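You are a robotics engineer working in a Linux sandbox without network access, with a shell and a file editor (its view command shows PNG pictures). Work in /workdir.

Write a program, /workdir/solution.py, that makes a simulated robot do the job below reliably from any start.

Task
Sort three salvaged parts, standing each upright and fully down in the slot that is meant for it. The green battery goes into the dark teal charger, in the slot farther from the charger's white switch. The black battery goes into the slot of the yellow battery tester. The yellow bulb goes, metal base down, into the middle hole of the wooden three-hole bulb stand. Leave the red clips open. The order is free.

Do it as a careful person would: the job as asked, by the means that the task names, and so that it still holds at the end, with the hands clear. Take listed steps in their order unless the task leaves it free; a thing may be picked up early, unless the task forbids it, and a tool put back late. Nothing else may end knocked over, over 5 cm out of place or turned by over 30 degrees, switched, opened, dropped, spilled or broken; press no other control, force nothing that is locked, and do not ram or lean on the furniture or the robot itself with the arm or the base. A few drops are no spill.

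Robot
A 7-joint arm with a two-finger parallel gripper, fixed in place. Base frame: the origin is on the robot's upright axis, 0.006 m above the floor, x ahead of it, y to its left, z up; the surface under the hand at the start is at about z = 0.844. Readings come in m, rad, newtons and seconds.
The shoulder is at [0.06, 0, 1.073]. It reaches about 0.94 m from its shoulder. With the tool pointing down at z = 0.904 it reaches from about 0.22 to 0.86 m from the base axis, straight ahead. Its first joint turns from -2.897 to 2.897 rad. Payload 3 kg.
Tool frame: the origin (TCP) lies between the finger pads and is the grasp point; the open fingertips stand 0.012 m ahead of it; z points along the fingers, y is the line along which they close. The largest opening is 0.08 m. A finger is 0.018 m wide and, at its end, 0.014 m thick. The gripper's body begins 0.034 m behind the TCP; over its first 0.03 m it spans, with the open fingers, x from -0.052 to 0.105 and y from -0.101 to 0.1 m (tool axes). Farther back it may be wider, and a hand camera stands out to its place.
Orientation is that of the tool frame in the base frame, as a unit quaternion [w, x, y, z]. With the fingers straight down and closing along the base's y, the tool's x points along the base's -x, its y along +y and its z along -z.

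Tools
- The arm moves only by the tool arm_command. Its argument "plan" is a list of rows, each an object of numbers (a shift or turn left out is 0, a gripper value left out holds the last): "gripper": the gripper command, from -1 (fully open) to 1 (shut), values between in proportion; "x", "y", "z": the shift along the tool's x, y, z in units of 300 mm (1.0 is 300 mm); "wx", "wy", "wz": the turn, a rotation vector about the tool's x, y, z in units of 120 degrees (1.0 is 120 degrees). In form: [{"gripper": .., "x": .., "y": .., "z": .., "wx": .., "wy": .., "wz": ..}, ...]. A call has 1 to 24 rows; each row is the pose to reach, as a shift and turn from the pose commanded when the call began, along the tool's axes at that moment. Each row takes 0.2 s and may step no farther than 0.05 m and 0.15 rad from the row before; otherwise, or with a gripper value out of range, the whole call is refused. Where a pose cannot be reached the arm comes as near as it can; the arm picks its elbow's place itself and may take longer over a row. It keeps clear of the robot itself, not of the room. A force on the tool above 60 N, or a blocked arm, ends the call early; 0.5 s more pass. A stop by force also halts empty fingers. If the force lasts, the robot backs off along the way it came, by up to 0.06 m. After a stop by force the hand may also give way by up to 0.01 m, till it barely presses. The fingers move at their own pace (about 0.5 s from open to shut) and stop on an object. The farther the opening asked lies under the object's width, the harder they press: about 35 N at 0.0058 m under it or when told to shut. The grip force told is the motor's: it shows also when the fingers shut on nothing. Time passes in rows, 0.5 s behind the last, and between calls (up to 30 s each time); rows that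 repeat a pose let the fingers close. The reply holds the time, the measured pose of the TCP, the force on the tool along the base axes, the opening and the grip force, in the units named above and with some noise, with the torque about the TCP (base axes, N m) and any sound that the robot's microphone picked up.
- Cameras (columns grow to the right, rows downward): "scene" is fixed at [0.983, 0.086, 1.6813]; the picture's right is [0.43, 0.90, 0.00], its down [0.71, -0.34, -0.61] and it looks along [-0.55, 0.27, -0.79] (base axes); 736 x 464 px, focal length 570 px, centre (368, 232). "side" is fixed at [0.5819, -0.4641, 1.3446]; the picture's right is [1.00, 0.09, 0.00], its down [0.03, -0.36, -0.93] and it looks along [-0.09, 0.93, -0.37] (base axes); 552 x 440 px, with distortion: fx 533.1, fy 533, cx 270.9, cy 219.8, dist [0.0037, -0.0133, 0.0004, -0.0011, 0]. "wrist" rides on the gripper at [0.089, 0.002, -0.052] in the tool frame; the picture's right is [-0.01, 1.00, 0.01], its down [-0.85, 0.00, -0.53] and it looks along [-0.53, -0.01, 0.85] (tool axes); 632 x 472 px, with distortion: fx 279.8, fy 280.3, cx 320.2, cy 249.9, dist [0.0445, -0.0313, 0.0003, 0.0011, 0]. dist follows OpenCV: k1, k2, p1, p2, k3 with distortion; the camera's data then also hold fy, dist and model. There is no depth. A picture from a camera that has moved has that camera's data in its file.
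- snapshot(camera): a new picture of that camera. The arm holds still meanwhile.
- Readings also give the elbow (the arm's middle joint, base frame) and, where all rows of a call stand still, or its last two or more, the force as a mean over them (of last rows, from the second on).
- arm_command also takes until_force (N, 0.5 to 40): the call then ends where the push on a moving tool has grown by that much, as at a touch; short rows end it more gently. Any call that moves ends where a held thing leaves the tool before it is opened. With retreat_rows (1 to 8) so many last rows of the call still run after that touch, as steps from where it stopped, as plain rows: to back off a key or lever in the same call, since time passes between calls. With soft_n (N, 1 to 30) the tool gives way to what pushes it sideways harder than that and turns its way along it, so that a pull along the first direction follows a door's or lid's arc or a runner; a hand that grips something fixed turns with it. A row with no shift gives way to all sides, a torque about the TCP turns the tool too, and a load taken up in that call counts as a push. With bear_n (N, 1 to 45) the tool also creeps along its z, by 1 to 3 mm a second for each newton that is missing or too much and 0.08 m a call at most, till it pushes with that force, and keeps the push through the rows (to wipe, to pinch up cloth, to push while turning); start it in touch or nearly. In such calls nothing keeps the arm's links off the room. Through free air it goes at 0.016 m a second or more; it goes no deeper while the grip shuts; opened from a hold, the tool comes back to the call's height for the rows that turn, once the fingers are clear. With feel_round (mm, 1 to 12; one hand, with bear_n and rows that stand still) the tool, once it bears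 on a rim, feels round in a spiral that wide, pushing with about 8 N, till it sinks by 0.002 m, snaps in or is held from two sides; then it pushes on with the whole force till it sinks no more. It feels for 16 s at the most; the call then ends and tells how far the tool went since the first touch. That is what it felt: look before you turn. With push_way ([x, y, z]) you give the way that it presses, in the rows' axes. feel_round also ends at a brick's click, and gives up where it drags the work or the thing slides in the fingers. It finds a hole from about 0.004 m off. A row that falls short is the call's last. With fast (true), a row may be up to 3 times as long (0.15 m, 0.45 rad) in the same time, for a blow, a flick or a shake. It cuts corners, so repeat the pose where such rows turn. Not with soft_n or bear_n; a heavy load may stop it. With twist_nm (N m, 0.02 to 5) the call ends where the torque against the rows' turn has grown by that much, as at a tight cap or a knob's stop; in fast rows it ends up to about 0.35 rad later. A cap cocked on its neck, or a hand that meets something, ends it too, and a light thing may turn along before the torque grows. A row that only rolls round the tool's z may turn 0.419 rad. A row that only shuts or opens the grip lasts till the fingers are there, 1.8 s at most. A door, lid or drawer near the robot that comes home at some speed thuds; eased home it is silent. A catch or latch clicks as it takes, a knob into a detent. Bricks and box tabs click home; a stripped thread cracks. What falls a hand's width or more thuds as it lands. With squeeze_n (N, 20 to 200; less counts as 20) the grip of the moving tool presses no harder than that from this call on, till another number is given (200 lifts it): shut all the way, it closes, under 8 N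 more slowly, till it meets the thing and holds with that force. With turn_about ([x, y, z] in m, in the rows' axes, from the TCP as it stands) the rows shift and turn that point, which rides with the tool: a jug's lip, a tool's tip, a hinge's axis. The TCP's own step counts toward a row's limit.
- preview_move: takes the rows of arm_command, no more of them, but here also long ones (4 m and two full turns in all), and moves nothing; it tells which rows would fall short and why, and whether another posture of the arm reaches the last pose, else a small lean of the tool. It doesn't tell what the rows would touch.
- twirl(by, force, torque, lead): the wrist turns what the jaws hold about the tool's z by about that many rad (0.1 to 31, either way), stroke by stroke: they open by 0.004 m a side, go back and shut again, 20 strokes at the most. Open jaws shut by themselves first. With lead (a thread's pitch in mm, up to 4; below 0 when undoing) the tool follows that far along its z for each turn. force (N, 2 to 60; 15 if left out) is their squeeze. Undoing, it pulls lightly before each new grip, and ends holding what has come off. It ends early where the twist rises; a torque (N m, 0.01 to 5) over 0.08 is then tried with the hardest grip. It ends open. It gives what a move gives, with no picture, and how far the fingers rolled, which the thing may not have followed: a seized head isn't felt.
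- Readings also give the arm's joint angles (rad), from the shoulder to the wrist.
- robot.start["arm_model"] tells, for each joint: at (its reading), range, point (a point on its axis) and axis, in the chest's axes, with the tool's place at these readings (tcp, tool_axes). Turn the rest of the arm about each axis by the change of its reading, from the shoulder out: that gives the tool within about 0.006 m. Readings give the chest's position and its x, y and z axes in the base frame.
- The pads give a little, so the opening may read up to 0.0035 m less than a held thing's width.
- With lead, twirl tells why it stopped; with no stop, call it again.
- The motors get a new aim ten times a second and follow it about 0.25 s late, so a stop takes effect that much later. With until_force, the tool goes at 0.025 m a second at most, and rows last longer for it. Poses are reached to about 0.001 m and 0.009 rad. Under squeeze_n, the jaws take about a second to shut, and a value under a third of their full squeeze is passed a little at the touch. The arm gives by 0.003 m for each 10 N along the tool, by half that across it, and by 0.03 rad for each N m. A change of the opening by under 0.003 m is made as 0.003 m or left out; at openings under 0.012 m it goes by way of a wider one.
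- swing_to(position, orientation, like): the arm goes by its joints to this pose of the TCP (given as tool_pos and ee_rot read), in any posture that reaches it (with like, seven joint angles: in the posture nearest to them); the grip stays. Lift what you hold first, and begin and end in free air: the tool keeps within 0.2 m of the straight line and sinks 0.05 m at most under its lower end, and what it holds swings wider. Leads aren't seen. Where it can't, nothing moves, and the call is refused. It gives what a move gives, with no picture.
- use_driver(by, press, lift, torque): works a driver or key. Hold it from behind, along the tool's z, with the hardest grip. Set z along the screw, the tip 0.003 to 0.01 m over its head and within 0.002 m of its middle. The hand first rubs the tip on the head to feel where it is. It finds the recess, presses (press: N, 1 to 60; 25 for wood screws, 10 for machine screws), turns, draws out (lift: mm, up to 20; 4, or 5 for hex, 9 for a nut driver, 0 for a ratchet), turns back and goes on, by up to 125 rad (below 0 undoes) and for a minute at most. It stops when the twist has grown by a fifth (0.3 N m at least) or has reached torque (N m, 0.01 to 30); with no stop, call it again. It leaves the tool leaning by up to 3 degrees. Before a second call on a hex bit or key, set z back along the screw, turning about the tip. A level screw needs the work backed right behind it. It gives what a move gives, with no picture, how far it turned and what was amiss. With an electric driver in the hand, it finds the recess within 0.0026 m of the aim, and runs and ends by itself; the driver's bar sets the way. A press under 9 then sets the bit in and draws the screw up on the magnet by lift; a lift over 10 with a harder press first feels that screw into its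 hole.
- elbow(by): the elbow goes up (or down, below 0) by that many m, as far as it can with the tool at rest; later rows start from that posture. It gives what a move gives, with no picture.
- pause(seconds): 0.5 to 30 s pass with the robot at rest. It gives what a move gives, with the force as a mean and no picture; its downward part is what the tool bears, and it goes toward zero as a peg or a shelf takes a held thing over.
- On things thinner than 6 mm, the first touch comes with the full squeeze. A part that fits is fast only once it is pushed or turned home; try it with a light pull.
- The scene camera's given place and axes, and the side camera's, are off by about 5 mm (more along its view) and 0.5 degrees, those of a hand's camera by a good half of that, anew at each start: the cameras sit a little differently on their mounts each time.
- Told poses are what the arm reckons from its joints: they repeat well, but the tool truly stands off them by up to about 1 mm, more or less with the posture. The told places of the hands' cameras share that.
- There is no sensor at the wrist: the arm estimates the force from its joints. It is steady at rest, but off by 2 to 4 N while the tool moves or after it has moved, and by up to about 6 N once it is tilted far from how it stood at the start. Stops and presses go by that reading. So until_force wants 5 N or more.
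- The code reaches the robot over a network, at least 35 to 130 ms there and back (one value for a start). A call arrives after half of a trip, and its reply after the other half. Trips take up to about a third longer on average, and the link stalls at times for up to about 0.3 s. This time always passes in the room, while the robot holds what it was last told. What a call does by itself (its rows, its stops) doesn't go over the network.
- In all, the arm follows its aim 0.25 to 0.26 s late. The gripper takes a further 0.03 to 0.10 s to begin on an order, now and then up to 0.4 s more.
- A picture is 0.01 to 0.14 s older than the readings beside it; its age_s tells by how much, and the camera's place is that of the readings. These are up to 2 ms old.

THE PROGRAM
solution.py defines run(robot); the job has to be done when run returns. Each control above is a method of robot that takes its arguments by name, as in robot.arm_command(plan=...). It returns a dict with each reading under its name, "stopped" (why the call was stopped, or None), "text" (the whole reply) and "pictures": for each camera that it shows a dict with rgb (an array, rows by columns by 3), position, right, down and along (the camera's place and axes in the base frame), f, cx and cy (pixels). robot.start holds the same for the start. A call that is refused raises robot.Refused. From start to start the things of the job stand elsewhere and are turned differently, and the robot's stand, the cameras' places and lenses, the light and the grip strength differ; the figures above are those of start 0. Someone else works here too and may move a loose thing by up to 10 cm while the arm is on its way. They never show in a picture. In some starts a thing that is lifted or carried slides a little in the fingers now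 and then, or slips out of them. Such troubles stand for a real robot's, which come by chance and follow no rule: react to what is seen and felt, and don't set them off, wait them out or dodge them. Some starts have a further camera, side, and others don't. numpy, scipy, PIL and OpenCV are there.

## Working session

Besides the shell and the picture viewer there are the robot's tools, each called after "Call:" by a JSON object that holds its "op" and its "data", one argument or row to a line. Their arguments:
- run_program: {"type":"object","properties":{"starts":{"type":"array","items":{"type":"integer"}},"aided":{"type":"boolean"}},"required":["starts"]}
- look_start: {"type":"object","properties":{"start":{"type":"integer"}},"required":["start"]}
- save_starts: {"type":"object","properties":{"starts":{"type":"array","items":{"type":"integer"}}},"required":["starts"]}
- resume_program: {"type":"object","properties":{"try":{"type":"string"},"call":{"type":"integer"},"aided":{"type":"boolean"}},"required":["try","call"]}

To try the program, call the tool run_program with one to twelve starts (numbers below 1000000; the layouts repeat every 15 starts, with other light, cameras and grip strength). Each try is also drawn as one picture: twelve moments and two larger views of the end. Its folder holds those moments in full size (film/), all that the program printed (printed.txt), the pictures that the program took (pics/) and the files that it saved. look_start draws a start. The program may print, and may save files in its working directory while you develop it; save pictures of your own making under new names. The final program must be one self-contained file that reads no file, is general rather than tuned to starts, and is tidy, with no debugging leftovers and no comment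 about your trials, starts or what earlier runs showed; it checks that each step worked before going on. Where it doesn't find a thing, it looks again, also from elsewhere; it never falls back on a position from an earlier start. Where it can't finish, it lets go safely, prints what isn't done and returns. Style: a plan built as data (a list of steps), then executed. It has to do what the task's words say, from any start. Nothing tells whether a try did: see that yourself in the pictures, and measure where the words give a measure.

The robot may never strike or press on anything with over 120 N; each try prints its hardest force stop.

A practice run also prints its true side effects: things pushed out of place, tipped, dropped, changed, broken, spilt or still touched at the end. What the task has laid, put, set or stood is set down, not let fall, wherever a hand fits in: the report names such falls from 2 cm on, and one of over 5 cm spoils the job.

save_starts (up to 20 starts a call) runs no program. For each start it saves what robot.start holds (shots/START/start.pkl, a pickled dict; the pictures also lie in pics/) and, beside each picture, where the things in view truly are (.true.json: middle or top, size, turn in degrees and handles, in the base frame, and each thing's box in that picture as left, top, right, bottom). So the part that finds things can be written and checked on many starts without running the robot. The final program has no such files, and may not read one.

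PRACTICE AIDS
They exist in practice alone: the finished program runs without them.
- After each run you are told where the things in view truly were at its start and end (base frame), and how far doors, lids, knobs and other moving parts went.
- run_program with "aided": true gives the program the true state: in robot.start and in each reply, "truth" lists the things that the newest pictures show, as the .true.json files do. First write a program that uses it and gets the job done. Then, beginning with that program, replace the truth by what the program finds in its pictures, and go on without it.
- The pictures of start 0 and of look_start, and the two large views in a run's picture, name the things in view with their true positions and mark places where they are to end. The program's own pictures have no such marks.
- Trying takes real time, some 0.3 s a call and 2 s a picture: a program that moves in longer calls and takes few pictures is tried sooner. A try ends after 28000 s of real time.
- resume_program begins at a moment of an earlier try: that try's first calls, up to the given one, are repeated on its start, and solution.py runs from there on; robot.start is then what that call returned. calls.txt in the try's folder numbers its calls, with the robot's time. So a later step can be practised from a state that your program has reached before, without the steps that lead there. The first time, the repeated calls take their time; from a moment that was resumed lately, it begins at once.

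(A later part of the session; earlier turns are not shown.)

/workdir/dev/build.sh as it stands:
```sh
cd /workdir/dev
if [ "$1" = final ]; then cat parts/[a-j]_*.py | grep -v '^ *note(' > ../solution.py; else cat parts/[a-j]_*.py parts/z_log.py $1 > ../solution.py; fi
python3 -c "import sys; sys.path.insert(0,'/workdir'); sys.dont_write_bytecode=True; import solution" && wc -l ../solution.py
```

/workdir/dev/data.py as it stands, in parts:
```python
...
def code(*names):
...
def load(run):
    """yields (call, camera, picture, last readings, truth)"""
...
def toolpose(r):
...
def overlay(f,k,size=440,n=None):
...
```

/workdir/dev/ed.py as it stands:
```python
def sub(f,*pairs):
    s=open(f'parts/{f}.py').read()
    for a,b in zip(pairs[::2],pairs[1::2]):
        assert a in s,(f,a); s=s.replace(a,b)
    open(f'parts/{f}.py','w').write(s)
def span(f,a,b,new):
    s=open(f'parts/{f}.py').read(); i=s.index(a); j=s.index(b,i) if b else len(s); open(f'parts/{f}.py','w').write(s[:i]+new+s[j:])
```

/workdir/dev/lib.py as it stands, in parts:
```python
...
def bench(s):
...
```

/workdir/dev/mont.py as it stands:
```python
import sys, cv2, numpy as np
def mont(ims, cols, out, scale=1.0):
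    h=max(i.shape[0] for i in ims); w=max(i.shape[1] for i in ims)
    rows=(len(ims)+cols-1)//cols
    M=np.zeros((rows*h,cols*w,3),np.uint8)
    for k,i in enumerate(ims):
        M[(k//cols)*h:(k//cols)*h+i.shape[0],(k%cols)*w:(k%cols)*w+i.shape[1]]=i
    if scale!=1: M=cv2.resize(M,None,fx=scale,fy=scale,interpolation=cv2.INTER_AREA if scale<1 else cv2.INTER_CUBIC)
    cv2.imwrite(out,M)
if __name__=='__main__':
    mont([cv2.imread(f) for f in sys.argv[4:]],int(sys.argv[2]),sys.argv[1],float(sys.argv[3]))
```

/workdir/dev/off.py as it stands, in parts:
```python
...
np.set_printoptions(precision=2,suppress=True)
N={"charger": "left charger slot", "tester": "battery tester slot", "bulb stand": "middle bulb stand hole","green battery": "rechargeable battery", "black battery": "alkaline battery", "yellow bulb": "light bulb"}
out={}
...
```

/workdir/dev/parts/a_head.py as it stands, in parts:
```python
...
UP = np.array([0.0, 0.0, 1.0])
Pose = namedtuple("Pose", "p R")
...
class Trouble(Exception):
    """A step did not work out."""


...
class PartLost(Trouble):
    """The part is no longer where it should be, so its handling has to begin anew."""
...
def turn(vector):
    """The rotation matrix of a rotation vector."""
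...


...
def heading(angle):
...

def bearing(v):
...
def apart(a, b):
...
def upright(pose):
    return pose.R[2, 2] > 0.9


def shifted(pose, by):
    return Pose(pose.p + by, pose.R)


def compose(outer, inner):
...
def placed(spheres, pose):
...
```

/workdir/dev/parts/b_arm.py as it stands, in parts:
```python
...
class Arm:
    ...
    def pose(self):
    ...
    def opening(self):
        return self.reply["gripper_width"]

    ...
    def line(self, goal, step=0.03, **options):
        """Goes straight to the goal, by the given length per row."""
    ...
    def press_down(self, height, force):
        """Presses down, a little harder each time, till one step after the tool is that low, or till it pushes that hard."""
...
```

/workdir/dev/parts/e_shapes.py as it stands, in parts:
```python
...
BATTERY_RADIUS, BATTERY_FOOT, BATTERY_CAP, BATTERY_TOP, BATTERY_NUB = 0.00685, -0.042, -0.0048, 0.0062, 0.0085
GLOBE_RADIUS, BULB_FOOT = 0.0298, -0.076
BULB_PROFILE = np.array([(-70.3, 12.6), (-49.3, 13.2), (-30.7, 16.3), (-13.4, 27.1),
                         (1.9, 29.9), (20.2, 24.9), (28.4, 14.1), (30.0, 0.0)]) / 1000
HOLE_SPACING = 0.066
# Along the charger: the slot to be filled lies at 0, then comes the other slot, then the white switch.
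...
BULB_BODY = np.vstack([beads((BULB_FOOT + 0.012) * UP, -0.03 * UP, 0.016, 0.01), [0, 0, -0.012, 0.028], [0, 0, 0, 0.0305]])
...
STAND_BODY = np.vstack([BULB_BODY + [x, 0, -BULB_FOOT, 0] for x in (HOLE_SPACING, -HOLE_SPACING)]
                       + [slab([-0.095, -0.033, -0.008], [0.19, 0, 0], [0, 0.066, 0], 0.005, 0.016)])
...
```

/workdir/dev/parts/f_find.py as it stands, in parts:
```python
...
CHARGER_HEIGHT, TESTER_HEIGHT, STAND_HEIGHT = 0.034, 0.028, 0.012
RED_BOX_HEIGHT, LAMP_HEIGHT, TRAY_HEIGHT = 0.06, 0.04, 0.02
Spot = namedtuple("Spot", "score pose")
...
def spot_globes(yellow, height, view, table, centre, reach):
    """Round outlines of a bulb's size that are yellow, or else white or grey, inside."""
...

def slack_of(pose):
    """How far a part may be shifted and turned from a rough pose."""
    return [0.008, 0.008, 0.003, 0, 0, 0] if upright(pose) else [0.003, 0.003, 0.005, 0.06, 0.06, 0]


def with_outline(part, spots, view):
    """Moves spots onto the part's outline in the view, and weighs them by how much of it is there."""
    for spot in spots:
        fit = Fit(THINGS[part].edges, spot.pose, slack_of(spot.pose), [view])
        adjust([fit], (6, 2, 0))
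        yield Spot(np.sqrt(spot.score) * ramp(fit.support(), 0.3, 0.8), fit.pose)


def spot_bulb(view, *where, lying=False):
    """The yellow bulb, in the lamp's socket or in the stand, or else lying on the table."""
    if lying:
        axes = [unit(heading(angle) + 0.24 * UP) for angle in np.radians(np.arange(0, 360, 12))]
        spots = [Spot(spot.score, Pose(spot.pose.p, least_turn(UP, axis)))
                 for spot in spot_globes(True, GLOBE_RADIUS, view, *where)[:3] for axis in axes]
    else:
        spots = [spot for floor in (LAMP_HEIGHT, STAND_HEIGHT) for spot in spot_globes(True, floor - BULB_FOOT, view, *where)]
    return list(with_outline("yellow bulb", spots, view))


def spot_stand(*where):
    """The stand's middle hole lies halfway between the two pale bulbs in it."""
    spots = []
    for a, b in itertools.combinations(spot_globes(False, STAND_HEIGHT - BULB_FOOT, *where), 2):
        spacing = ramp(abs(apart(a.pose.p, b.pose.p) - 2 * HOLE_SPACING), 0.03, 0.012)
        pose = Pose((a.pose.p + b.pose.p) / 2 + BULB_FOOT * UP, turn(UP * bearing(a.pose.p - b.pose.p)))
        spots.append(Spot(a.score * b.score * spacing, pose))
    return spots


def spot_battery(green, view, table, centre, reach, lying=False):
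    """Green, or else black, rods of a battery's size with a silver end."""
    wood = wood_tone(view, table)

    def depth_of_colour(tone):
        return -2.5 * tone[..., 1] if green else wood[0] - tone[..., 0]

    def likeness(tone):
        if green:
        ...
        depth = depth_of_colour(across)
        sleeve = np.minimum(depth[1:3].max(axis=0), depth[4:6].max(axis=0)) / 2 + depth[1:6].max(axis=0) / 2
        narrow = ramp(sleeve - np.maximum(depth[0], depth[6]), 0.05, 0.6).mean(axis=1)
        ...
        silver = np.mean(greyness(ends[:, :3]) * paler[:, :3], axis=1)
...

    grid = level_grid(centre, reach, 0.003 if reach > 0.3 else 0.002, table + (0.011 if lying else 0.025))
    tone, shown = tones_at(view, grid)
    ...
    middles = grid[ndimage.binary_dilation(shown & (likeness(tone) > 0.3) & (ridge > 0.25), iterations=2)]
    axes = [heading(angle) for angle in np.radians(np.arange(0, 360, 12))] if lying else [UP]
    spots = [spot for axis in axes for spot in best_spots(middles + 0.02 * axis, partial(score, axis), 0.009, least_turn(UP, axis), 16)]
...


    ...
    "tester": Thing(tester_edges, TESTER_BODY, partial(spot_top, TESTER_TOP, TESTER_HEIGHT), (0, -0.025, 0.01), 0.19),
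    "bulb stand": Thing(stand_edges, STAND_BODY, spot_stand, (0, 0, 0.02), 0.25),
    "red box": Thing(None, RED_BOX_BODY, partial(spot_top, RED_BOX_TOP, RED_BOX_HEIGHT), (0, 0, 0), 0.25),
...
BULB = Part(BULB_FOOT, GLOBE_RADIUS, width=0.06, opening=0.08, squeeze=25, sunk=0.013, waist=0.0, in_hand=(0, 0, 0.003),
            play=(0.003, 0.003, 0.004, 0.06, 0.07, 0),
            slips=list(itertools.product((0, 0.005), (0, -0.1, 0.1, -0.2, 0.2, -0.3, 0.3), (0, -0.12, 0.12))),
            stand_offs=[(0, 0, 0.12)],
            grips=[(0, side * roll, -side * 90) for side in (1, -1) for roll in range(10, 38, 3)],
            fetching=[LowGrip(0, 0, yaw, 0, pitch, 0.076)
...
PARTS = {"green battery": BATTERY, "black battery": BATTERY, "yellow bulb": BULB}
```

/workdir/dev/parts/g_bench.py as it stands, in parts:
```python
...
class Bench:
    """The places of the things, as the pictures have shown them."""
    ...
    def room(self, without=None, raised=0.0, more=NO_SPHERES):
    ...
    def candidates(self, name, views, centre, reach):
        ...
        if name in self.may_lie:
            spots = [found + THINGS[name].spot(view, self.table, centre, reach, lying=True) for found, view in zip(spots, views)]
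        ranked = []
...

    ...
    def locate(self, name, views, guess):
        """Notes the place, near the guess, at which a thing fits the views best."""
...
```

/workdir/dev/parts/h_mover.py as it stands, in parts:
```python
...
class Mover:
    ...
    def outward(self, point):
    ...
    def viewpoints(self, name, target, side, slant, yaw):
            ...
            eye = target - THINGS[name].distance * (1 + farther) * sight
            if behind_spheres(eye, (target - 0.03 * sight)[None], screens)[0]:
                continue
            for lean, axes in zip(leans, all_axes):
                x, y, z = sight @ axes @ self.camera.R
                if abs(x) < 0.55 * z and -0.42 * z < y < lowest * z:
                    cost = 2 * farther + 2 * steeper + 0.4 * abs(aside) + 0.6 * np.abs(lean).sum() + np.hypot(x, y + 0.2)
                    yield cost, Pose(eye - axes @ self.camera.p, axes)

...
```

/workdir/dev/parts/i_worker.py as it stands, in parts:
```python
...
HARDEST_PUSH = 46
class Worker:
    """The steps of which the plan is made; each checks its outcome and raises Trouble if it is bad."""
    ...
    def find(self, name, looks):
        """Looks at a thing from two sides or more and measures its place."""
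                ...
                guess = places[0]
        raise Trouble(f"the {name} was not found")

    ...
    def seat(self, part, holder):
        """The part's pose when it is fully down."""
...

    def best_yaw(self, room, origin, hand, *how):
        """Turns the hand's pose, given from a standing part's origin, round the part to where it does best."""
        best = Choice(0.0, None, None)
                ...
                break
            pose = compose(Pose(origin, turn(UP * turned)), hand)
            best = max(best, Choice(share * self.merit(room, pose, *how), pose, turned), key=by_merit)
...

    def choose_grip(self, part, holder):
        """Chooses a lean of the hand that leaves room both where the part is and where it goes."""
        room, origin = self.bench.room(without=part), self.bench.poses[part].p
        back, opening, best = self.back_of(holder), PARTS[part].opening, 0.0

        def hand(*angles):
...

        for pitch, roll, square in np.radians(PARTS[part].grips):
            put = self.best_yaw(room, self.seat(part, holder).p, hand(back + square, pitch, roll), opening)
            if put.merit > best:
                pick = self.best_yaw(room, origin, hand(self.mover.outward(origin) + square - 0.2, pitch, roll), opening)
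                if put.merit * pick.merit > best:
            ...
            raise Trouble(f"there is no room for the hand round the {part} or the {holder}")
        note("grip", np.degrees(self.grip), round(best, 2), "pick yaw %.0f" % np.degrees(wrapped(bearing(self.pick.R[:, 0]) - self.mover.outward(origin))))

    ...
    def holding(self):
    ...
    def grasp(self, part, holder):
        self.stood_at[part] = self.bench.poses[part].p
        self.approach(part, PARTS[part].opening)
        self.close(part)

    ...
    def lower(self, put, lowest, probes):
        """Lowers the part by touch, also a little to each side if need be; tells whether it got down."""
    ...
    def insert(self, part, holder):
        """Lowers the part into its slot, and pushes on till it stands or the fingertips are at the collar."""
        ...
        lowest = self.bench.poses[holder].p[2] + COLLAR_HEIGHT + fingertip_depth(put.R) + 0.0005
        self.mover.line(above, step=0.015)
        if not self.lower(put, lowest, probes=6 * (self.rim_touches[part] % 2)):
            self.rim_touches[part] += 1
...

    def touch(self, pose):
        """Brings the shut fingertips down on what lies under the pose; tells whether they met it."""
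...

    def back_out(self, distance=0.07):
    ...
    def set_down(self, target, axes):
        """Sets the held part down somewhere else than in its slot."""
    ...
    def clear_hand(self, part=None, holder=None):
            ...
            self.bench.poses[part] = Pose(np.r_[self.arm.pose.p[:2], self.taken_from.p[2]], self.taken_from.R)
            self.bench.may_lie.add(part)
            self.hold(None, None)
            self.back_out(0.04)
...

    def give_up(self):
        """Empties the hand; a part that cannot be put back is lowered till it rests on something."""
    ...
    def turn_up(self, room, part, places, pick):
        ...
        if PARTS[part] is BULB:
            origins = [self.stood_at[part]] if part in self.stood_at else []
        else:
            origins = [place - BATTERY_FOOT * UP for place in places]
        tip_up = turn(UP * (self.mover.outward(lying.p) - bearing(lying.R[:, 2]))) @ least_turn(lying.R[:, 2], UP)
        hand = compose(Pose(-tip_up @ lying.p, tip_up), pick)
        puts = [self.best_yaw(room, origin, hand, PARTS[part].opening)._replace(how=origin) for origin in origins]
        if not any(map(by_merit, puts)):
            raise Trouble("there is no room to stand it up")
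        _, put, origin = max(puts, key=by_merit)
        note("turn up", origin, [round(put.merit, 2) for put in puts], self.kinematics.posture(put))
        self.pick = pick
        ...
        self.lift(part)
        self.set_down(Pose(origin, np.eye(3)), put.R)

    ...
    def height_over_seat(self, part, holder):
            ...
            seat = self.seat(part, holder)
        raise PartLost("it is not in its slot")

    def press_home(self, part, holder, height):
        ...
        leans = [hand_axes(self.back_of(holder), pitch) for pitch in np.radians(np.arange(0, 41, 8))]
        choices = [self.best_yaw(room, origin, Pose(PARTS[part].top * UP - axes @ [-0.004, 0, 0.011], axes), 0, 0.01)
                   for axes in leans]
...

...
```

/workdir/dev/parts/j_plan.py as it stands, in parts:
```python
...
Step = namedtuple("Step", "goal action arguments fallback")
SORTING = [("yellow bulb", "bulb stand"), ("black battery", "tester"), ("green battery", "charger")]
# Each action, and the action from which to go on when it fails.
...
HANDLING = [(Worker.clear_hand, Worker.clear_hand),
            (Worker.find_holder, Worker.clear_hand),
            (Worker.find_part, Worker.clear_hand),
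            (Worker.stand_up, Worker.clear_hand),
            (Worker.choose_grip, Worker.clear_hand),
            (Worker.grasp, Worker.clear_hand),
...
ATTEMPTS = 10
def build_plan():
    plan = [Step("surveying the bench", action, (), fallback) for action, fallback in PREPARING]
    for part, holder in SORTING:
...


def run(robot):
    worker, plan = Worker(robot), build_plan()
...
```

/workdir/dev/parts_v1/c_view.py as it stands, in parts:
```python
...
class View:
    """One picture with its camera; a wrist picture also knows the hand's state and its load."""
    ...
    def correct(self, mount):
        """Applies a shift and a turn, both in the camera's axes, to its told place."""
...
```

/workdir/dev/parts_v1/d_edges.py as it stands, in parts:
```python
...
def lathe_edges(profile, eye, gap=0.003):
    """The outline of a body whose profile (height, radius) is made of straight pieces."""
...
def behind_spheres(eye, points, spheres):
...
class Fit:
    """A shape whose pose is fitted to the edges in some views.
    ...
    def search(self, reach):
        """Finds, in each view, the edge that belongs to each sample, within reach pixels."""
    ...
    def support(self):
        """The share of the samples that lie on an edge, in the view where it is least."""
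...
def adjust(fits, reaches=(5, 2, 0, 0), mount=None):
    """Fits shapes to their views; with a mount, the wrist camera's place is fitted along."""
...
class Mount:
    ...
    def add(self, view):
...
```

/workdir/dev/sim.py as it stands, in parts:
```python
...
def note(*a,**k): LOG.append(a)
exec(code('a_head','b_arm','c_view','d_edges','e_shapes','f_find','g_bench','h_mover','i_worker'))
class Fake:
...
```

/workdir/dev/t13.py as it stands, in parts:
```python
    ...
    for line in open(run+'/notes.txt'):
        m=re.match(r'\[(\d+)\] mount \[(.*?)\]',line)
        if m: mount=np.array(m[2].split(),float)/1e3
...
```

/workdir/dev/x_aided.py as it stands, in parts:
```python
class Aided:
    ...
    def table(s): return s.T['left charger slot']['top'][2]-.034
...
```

```bash
cd /workdir/dev; cat > t_seat.py <<'E'
from data import *
import glob,re
def note(*a,**k): pass
exec(code('a_head','b_arm','c_view','d_edges','e_shapes','f_find','g_bench'))
def nb(eye,view):
    x=np.copysign(HOLE_SPACING,eye[0]); at=np.array([x,0,-BULB_FOOT])
    e=lathe_edges(BULB_PROFILE,eye-at); e=e[e[:,2]>-0.02]; e[:,:3]+=at
    return e
ims=[]
for f in sorted(glob.glob('/workdir/runs/0[12]*/notes.txt')):
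    run=f.split('/')[-2]
    if run<'013': continue
    t=open(f).read()
    i=t.find("STEP insert ('yellow bulb'")
    if i<0: continue
    m=re.search(r'\[(\d+)\] short .*?TRUE OFFSET (\[.*?\]) tilt (\d+)',t[i:])
    if not m: continue
    k=int(m.group(1)); arr=lambda s:np.array(s.split(),float)
    mount=arr(re.findall(r'mount \[(.*?)\]',t[:i])[-1])/1e3
    p=arr(re.findall(r'measure bulb stand 2 \[(.*?)\] .*support 0.[5-9]',t[:i])[-1])
    c,_,pic,last,truth=[x for x in load(run) if x[0]==k][0]
    st=[x for x in truth if x['name']=='bulb stand'][0]; hole=np.array([x for x in truth if x['name'].startswith('middle bulb')][0]['top'])
    nbs=[np.array(x['centre']) for x in truth if x['name']=='light bulb' and .05<apart(np.array(x['centre'])[:2],hole[:2])<.08]
    v=View(pic,Pose(*toolpose(last)),last['gripper_width']); v.correct(mount)
    v.load=placed(BULB_BODY,Pose(p-BULB_FOOT*UP,np.eye(3)))
    yaw=np.radians(st['turn']); G=Pose(p,turn(UP*yaw))
    fit=Fit(nb,G,[.004,.004,.002,0,0,0],[v],weight=.6); adjust([fit],(25,5,2,0))
    print(run,k,'moved',((fit.pose.p-p)@G.R*1e3).round(1),'true',((hole-p)@G.R*1e3).round(1),'sup %.2f'%fit.support(),'tilt',m.group(3))
    if len(ims)<7 or '116' in run: ims.append(overlay(fit,0,330))
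mont(ims,4,'m1.png')
E
python3 t_seat.py
```

```text
Traceback (most recent call last):
  File "/workdir/dev/t_seat.py", line 26, in <module>
    yaw=np.radians(st['turn']); G=Pose(p,turn(UP*yaw))
                   ~~^^^^^^^^
KeyError: 'turn'
```

View /workdir/dev/m1.png

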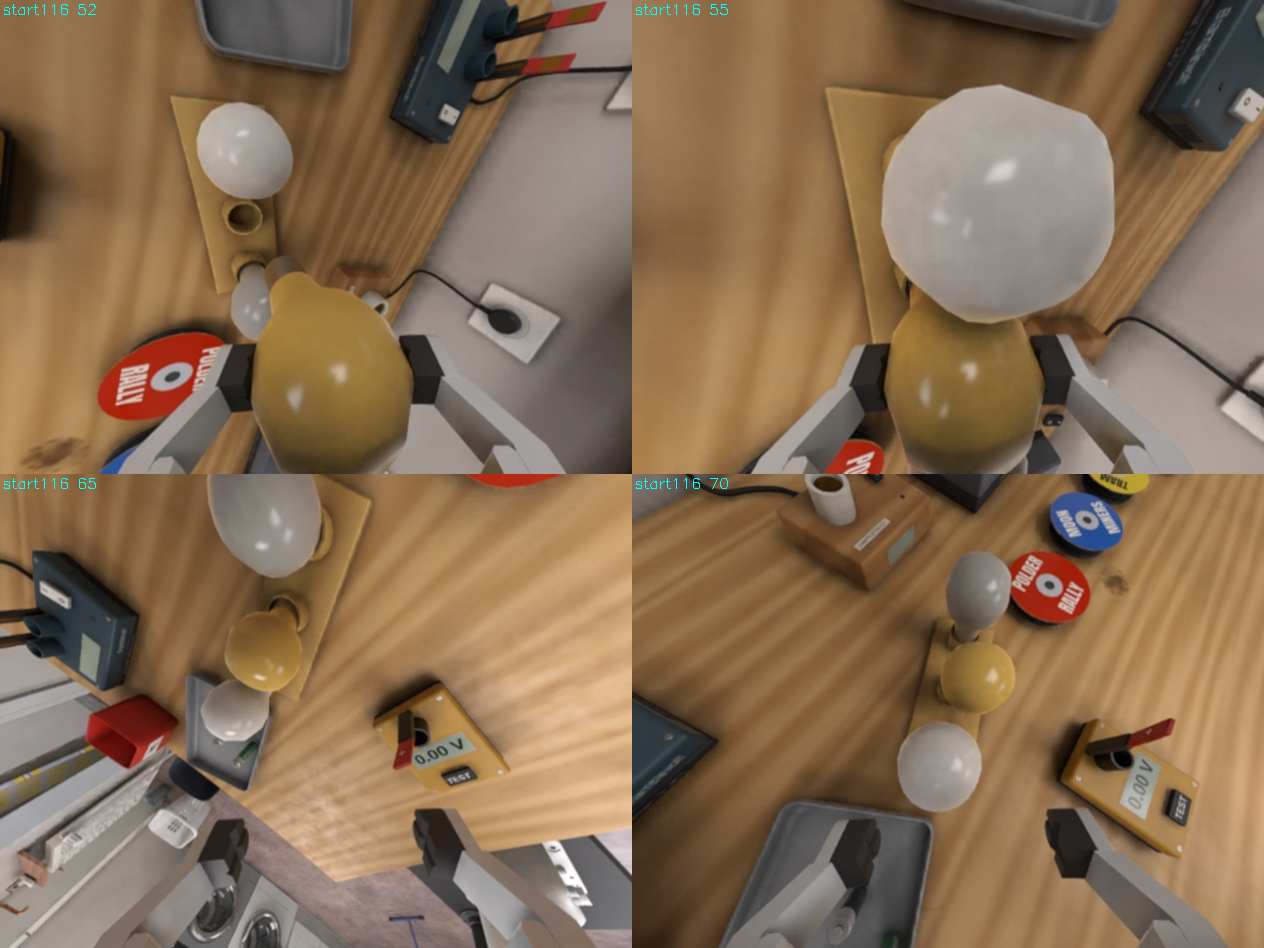

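```bash
cd /workdir/dev; python3 - <<'E'
s=open('t_seat.py').read()
s=s.replace("yaw=np.radians(st['turn']);","yaw=bearing(nbs[0]-(nbs[1] if len(nbs)>1 else hole));")
s=s.replace("    print(run,k,","    f2=Fit(stand_edges,G,[0,.006,0,0,0,0],[v],placed(STAND_BODY[STAND_BODY[:,2]>.015],G),weight=.6); adjust([f2],(14,5,2,0))\n    print(run,k,'board %.1f %.2f %d'%((f2.pose.p-p)@G.R[:,1]*1e3,f2.support(),len(f2.sights[0][1]) if f2.sights else 0),")
open('t_seat.py','w').write(s)
E
python3 t_seat.py
```

```text
013_start2 44 board 1.3 0.79 28 moved [-0.4  1.8  0.2] true [-0.8  2.1 -2. ] sup 0.51 tilt 3
013_start49 42 board -0.2 1.00 22 moved [-0.9 -0.4  0.2] true [-1.9 -1.2 -1. ] sup 0.89 tilt 5
013_start56 41 board 0.3 0.87 30 moved [-0.8 -0.2  0.8] true [-1.3 -0.6  1. ] sup 0.80 tilt 0
019_start100 53 board -0.5 0.78 36 moved [-0.2  0.4 -0.1] true [-1.   0.3 -1. ] sup 0.82 tilt 0
019_start101 54 board -0.9 0.81 36 moved [ 0.6 -0.1  0. ] true [ 0.  0. -1.] sup 0.66 tilt 0
019_start102 55 board -0.1 0.94 18 moved [ 0.4 -0.1  1.2] true [1.3 0.5 0. ] sup 0.59 tilt 0
019_start103 58 board -0.6 1.00 18 moved [-0.5 -0.  -0.2] true [-0.9  0.4 -1. ] sup 0.81 tilt 0
019_start49 59 board 0.8 0.88 17 moved [-0.5  0.6  0.3] true [-2.  -0.2 -1. ] sup 0.74 tilt 0
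019_start60 54 board -0.8 0.92 12 moved [ 0.3 -0.7 -0.7] true [ 0.8 -0.6 -1. ] sup 0.58 tilt 0
020_start104 60 board 0.5 1.00 18 moved [-0.9  0.3 -0.3] true [-1.  1. -1.] sup 0.72 tilt 0
020_start105 53 board -0.3 1.00 18 moved [-0.4 -0.7  0.2] true [-0.6 -0.8  0. ] sup 0.67 tilt 0
020_start106 59 board -0.3 1.00 18 moved [0.6 0.1 0.6] true [1.  0.1 0. ] sup 0.67 tilt 0
022_start107 139 board 0.7 0.75 12 moved [-0.9  1.  -0.1] true [-0.1  1.4 -1. ] sup 0.90 tilt 4
022_start108 176 board -0.5 0.89 19 moved [ 0.2 -0.4 -0.6] true [ 0.  0. -2.] sup 0.69 tilt 1
022_start109 509 board 1.0 1.00 17 moved [-0.8  1.3 -1. ] true [-1.1  0.9 -1. ] sup 0.72 tilt 2
024_start107 58 board 1.1 0.94 18 moved [ 0.1  0.8 -0.4] true [-0.1  1.4 -1. ] sup 0.60 tilt 0
024_start109 55 board 0.0 0.00 0 moved [-0.9  1.3 -0.2] true [-1.2  1.9  0. ] sup 0.71 tilt 0
024_start110 56 board 0.0 1.00 17 moved [-0.  -0.4  0.4] true [ 0.  0. -1.] sup 0.51 tilt 0
024_start111 54 board 0.0 0.76 29 moved [ 0.1 -0.1  0.1] true [ 0.  0. -1.] sup 0.61 tilt 0
024_start112 54 board -1.1 0.86 21 moved [-1.6  0.1  1.5] true [ 0.  -1.4  1. ] sup 0.40 tilt 0
024_start113 61 board 0.8 0.95 20 moved [ 0.2  0.4 -0.3] true [ 0.2  1.  -1. ] sup 0.53 tilt 0
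024_start114 59 board -0.1 1.00 18 moved [-0.1 -0.1 -0.5] true [ 0.9 -0.4 -1. ] sup 0.66 tilt 1
024_start115 54 board 1.5 0.80 30 moved [-0.6  1.9  0.3] true [-0.7  1.2 -1. ] sup 0.58 tilt 0
026_start111 54 board 0.2 0.79 28 moved [ 0.   0.4 -0.1] true [ 0.  0. -2.] sup 0.57 tilt 0
026_start113 60 board 1.1 0.90 31 moved [-1.   0.8 -0.2] true [-0.8  1.2 -1. ] sup 0.51 tilt 1
026_start116 55 board -5.2 1.00 19 moved [-1.5 -3.2  2.1] true [-1.1 -6.   0. ] sup 0.62 tilt 6
026_start117 54 board 0.7 0.94 17 moved [-0.6  0.6 -0.5] true [ 0.  0. -2.] sup 0.58 tilt 0
026_start118 56 board -0.4 1.00 18 moved [ 0.2 -0.1 -0.1] true [0. 0. 0.] sup 0.63 tilt 0
026_start47 53 board 0.0 0.00 0 moved [-0.8 -1.  -0.2] true [ 0.  0. -2.] sup 0.35 tilt 0
```

```bash
cd /workdir/dev; cat > /tmp/q.py <<'E'
import glob,re,pickle
out=[]
for f in sorted(glob.glob('/workdir/runs/0[12]*/notes.txt')):
    t=open(f).read()
    ms=list(re.finditer(r"\[(\d+)\] STEP insert \('yellow bulb'.*?\[(\d+)\] short [^\n]*?TRUE OFFSET (\[.*?\]) tilt (\d+)",t,re.S))
    if not ms: continue
    L=pickle.load(open(f.replace('notes.txt','log.pkl'),'rb'))
    def w(k):
        while 'gripper_width' not in L[k][2]: k-=1
        return L[k][2]['gripper_width']*1e3
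    for m in ms[:2]: out.append('%s:%.1f%+.1f/t%s'%(f.split('/')[-2].replace('_start','_'),w(int(m.group(1))),w(int(m.group(2)))-w(int(m.group(1))),m.group(4)))
print('  '.join(out))
E
python3 /tmp/q.py
```

```text
010_0:60.0+0.0/t0  010_5:59.8+0.0/t2  010_6:60.0+0.0/t0  010_9:60.5+0.0/t0  011_46:60.2+0.0/t1  011_47:60.6+0.0/t1  011_48:60.4+0.0/t0  011_49:59.4+0.0/t0  011_52:60.4+0.0/t0  011_53:60.6+0.0/t0  012_49:58.2+0.0/t11  012_49:57.8-1.0/t16  012_55:59.9+0.0/t0  012_56:59.8+0.0/t0  012_57:60.0+0.0/t0  012_58:60.4+0.0/t0  012_59:60.5+0.0/t0  013_2:60.5-0.9/t3  013_49:59.8-0.6/t5  013_49:59.2+0.0/t0  013_56:60.5+0.0/t0  019_100:60.5+0.0/t0  019_101:60.4+0.0/t0  019_102:60.6+0.0/t0  019_103:60.8+0.0/t0  019_49:60.5+0.0/t0  019_60:60.2+0.0/t0  020_104:60.8+0.0/t0  020_105:60.5+0.0/t0  020_106:60.5+0.0/t0  022_107:60.2-0.4/t4  022_107:59.8+0.0/t0  022_108:61.1+0.0/t1  022_109:60.7-0.2/t2  024_107:60.7+0.0/t0  024_109:60.3+0.0/t0  024_110:60.4+0.0/t0  024_111:60.3+0.0/t0  024_112:61.2+0.0/t0  024_113:61.0+0.0/t0  024_114:60.2+0.0/t1  024_115:60.3+0.0/t0  026_111:60.2+0.0/t0  026_113:61.1+0.0/t1  026_116:59.8-0.9/t6  026_117:60.4+0.0/t0  026_118:61.5+0.0/t0  026_47:60.8-0.2/t0
```

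```bash
cd /workdir/dev; cat > /tmp/e.py <<'E'
import sys; sys.path.insert(0,'.')
from ed import *
sub('a_head','''def shifted(pose, by):''','''def leaning(pose):
    return 0.9 < pose.R[2, 2] < 0.99


def shifted(pose, by):''')
span('f_find','def slack_of','def with_outline','''def slack_of(pose):
    """How far a part may be shifted and turned from a rough pose."""
    tilt = 0.1 * leaning(pose)
    return [0.008, 0.008, 0.003, tilt, tilt, 0] if upright(pose) else [0.003, 0.003, 0.005, 0.06, 0.06, 0]


''')
span('f_find','def spot_bulb','def spot_stand','''def spot_bulb(view, *where, fallen=False):
    """The yellow bulb, standing in the lamp's socket or in the stand; or else leaning there, or lying on the table."""
    stances = [(floor - BULB_FOOT, 0) for floor in (LAMP_HEIGHT, STAND_HEIGHT)]
    if fallen:
        stances = [(height - 0.003, BULB_LEAN) for height, _ in stances] + [(GLOBE_RADIUS, BULB_LIE)]
    spots = [Spot(spot.score, Pose(spot.pose.p, turn(tilt * heading(angle))))
             for height, tilt in stances for spot in spot_globes(True, height, view, *where)[:3 if fallen else None]
             for angle in np.linspace(0, 2 * np.pi, 1 + round(30 * np.sin(tilt)), endpoint=False)]
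    return list(with_outline("yellow bulb", spots, view))


''')
s=open('parts/f_find.py').read()
s=s.replace('reach, lying=False','reach, fallen=False').replace('0.011 if lying else','0.011 if fallen else').replace('] if lying else [UP]','] if fallen else [UP]')
open('parts/f_find.py','w').write(s)
sub('g_bench','lying=True','fallen=True')
sub('e_shapes','HOLE_SPACING = 0.066','''# The tilt of a bulb that rests against the rim of its hole, and of one that lies on the table.
BULB_LEAN, BULB_LIE = 0.35, 1.335
HOLE_SPACING = 0.066''')
sub('h_mover','''            if behind_spheres(eye, (target - 0.03 * sight)[None], screens)[0]:
                continue
''','''            hidden = behind_spheres(eye, (target - 0.03 * sight)[None], screens)[0]
            sight_cost = 10 * hidden + 2 * farther + 2 * steeper + 0.4 * abs(aside)
''','''                    cost = 2 * farther + 2 * steeper + 0.4 * abs(aside) + 0.6 * np.abs(lean).sum() + np.hypot(x, y + 0.2)
''','''                    cost = sight_cost + 0.6 * np.abs(lean).sum() + np.hypot(x, y + 0.2)
''')
sub('i_worker','''    def best_yaw(self, room, origin, hand, *how):
        """Turns the hand's pose, given from a standing part's origin, round the part to where it does best."""''','''    def best_yaw(self, room, stance, hand, *how):
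        """Turns the hand's pose, given in a standing part's frame, round the part to where it does best."""''',
'pose = compose(Pose(origin, turn(UP * turned)), hand)','pose = compose(Pose(stance.p, stance.R @ turn(UP * turned)), hand)',
'''        room, origin = self.bench.room(without=part), self.bench.poses[part].p
        back,''','''        room, stance = self.bench.room(without=part), self.bench.poses[part]
        back,''',
'self.best_yaw(room, self.seat(part, holder).p, hand(','self.best_yaw(room, self.seat(part, holder), hand(',
'self.best_yaw(room, origin, hand(self.mover.outward(origin)','self.best_yaw(room, stance, hand(self.mover.outward(stance.p)',
'- self.mover.outward(origin))))','- self.mover.outward(stance.p))))',
'''        self.stood_at[part] = self.bench.poses[part].p
''','''        if not leaning(self.bench.poses[part]):
            self.stood_at[part] = self.bench.poses[part]
''',
'''            origins = [self.stood_at[part]] if part in self.stood_at else []
        else:
            origins = [place - BATTERY_FOOT * UP for place in places]''','''            stances = [self.stood_at[part]] if part in self.stood_at else []
        else:
            stances = [Pose(place - BATTERY_FOOT * UP, np.eye(3)) for place in places]''',
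'puts = [self.best_yaw(room, origin, hand, PARTS[part].opening)._replace(how=origin) for origin in origins]','puts = [self.best_yaw(room, stance, hand, PARTS[part].opening)._replace(how=stance) for stance in stances]',
'_, put, origin = max(puts, key=by_merit)','_, put, stance = max(puts, key=by_merit)',
'note("turn up", origin,','note("turn up", stance.p,',
'self.set_down(Pose(origin, np.eye(3)), put.R)','self.set_down(stance, put.R)',
'''        room, origin = self.bench.room(without=part), self.bench.poses[part].p
        leans''','''        room, stance = self.bench.room(without=part), self.bench.poses[part]
        leans''',
'self.best_yaw(room, origin, Pose(PARTS','self.best_yaw(room, stance, Pose(PARTS')
span('i_worker','        self.mover.line(above, step=0.015)\n        if not self.lower(put, lowest','    def touch','''        width = self.arm.opening
        self.mover.line(above, step=0.015)
        if not self.lower(put, lowest, probes=6 * (self.rim_touches[part] % 2)):
            self.rim_touches[part] += 1
            self.draw_out(above, "it met the rim of the slot")
        if self.holding():
            self.arm.press_down(max(put.p[2] + 0.002, lowest + 0.001), HARDEST_PUSH)
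            note("home %.1f" % ((self.arm.pose.p[2] - put.p[2]) * 1e3), SNAP=(part, holder))
            if PARTS[part] is BULB and abs(self.arm.opening - width) > 0.00015:
                self.draw_out(above, "it turned in the fingers and would not stand straight")

    def draw_out(self, above, reason):
        """Lifts the part off its slot again, and gives up this try at inserting it."""
        self.mover.line(shifted(self.arm.aim, (above.p[2] + 0.005 - self.arm.aim.p[2]) * UP), step=0.008)
        self.back_out(0.04)
        raise Trouble(reason)

''')
E
python3 - < /tmp/e.py; grep -n "lying" parts/f_find.py parts/g_bench.py
cat > t_lean.py <<'E'
from data import *
import glob,re,time
def note(*a,FIT=None,**k): print(*a, FIT[1].pose.R[:,2] if FIT else '')
exec(code('a_head','b_arm','c_view','d_edges','e_shapes','f_find','g_bench'))
np.set_printoptions(precision=3)
run='026_start116'; t=open(f'/workdir/runs/{run}/notes.txt').read()
mount=np.array(re.findall(r'mount \[(.*?)\]',t)[-1].split(),float)/1e3
V={}
for c,_,pic,last,truth in load(run):
    if c in(65,70): V[c]=View(pic,Pose(*toolpose(last)),last['gripper_width']); V[c].correct(mount)
b=Bench(); b.table=.841; b.calibrated=True; b.poses['bulb stand']=Pose(np.array([.608,-.086,.853]),turn(UP*bearing([.046,-.124])))
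b.may_lie.add('yellow bulb'); t0=time.time()
f=b.locate('yellow bulb',list(V.values()),Pose(np.array([.608,-.086,.929]),np.eye(3))); print(time.time()-t0,f.pose)
E
python3 t_lean.py
```

```text
parts/f_find.py:152:    """The yellow bulb, standing in the lamp's socket or in the stand; or else leaning there, or lying on the table."""
parts/f_find.py:219:    """Tells a part from things of the same shape but of another colour, and a lying battery's cap from its foot."""
parts/f_find.py:241:# A grip round a lying part: where along and beside its axis, the hand's yaw against that axis, how far the closing
candidates yellow bulb 2 [(1.0, array([ 0.595, -0.076,  0.927])), (0.2, array([ 0.592, -0.093,  0.953])), (0.2, array([ 0.597, -0.063,  0.953]))] 
measure yellow bulb 2 [ 0.618 -0.086  0.929] moved [9.6 0.5 0.5] support 0.19  [0. 0. 1.]
measure yellow bulb 2 [ 0.595 -0.075  0.926] moved [ 0.1  0.9 -0.9] support 0.94  [-0.306  0.201  0.93 ]
measure yellow bulb 2 [ 0.59  -0.094  0.947] moved [-1.8 -0.5 -5.9] support 0.25  [0.353 0.034 0.935]
measure yellow bulb 2 [ 0.598 -0.057  0.952] moved [ 1.5  6.9 -0.7] support 0.27  [-0.091 -0.291  0.952]
6.71283221244812 Pose(p=array([ 0.595, -0.075,  0.926]), R=array([[ 0.952,  0.024, -0.306],
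       [ 0.04 ,  0.979,  0.201],
       [ 0.305, -0.203,  0.93 ]]))
```

```bash
cd /workdir/dev; cat > /tmp/e.py <<'E'
import sys; sys.path.insert(0,'.')
from ed import *
sub('a_head','return pose.R[2, 2] > 0.9\n','return pose.R[2, 2] > 0.85\n','return 0.9 < pose.R[2, 2] < 0.99','return upright(pose) and pose.R[2, 2] < 0.99',
'''    """A step did not work out."""
''','''    """A step did not work out; that uses up so many of the attempts at its goal."""

    cost = 1


class NotFound(Trouble):
    """A thing was not seen, though it was looked for from many places."""

    cost = 3
''')
sub('i_worker','raise Trouble(f"the {name} was not found")','raise NotFound(f"the {name} was not found")',
'''        raise PartLost("it is not in its slot")''','''        self.bench.may_lie.add(part)
        raise PartLost("it does not stand in its slot")''')
span('j_plan','def run(robot)',None,'''def execute(plan, worker):
    """Takes the steps in turn and goes back where one fails; a goal that keeps failing is given up."""
    index, used = 0, Counter()
    while index < len(plan):
        step = plan[index]
        try:
            note("STEP", step.action.__name__, step.arguments)
            step.action(worker, *step.arguments)
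            index += 1
        except Trouble as trouble:
            note("TROUBLE", trouble, SNAP=())
            used[step.goal] += trouble.cost
            own = {other.action: k for k, other in enumerate(plan) if other.goal == step.goal}
            if used[step.goal] < ATTEMPTS:
                print(f"Trying again: {step.goal}, as {trouble}.")
                index = min(own.values()) if isinstance(trouble, PartLost) else own[step.fallback]
                continue
            worker.give_up()
            onward = len(plan) - 1 if step.goal == SURVEYING else max(own.values()) + 1
            for goal in dict.fromkeys(other.goal for other in plan[index:onward]):
                print(f"Not done: {goal}, as {trouble}.")
            index = onward


def run(robot):
    execute(build_plan(), Worker(robot))
''')
sub('j_plan','Step("surveying the bench", ','Step(SURVEYING, ','SORTING = [','SURVEYING = "surveying the bench"\nSORTING = [')
E
python3 - < /tmp/e.py
cat > tests/lean.py <<'E'

# practice only: lets the bulb go askew once, and does the bulb alone
SORTING[:] = SORTING[:1]
_rel, _done = Worker.release, []
def release(self, part, holder=None):
    if holder and not _done:
        _done.append(1)
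        rng = np.random.default_rng(int(self.arm.pose.p[0] * 1e5))
        R = turn(np.radians(7) * heading(rng.uniform(0, 6.28)))
        tip = self.bench.poses[holder].p
        self.arm.line(Pose(tip + R @ (self.arm.aim.p - tip) + 0.001 * UP, R @ self.arm.aim.R), step=0.002)
    _rel(self, part, holder)
HANDLING[:] = [(release if a is _rel else a, b) for a, b in HANDLING]
E
sh build.sh tests/lean.py
```

```text
1772 ../solution.py
```

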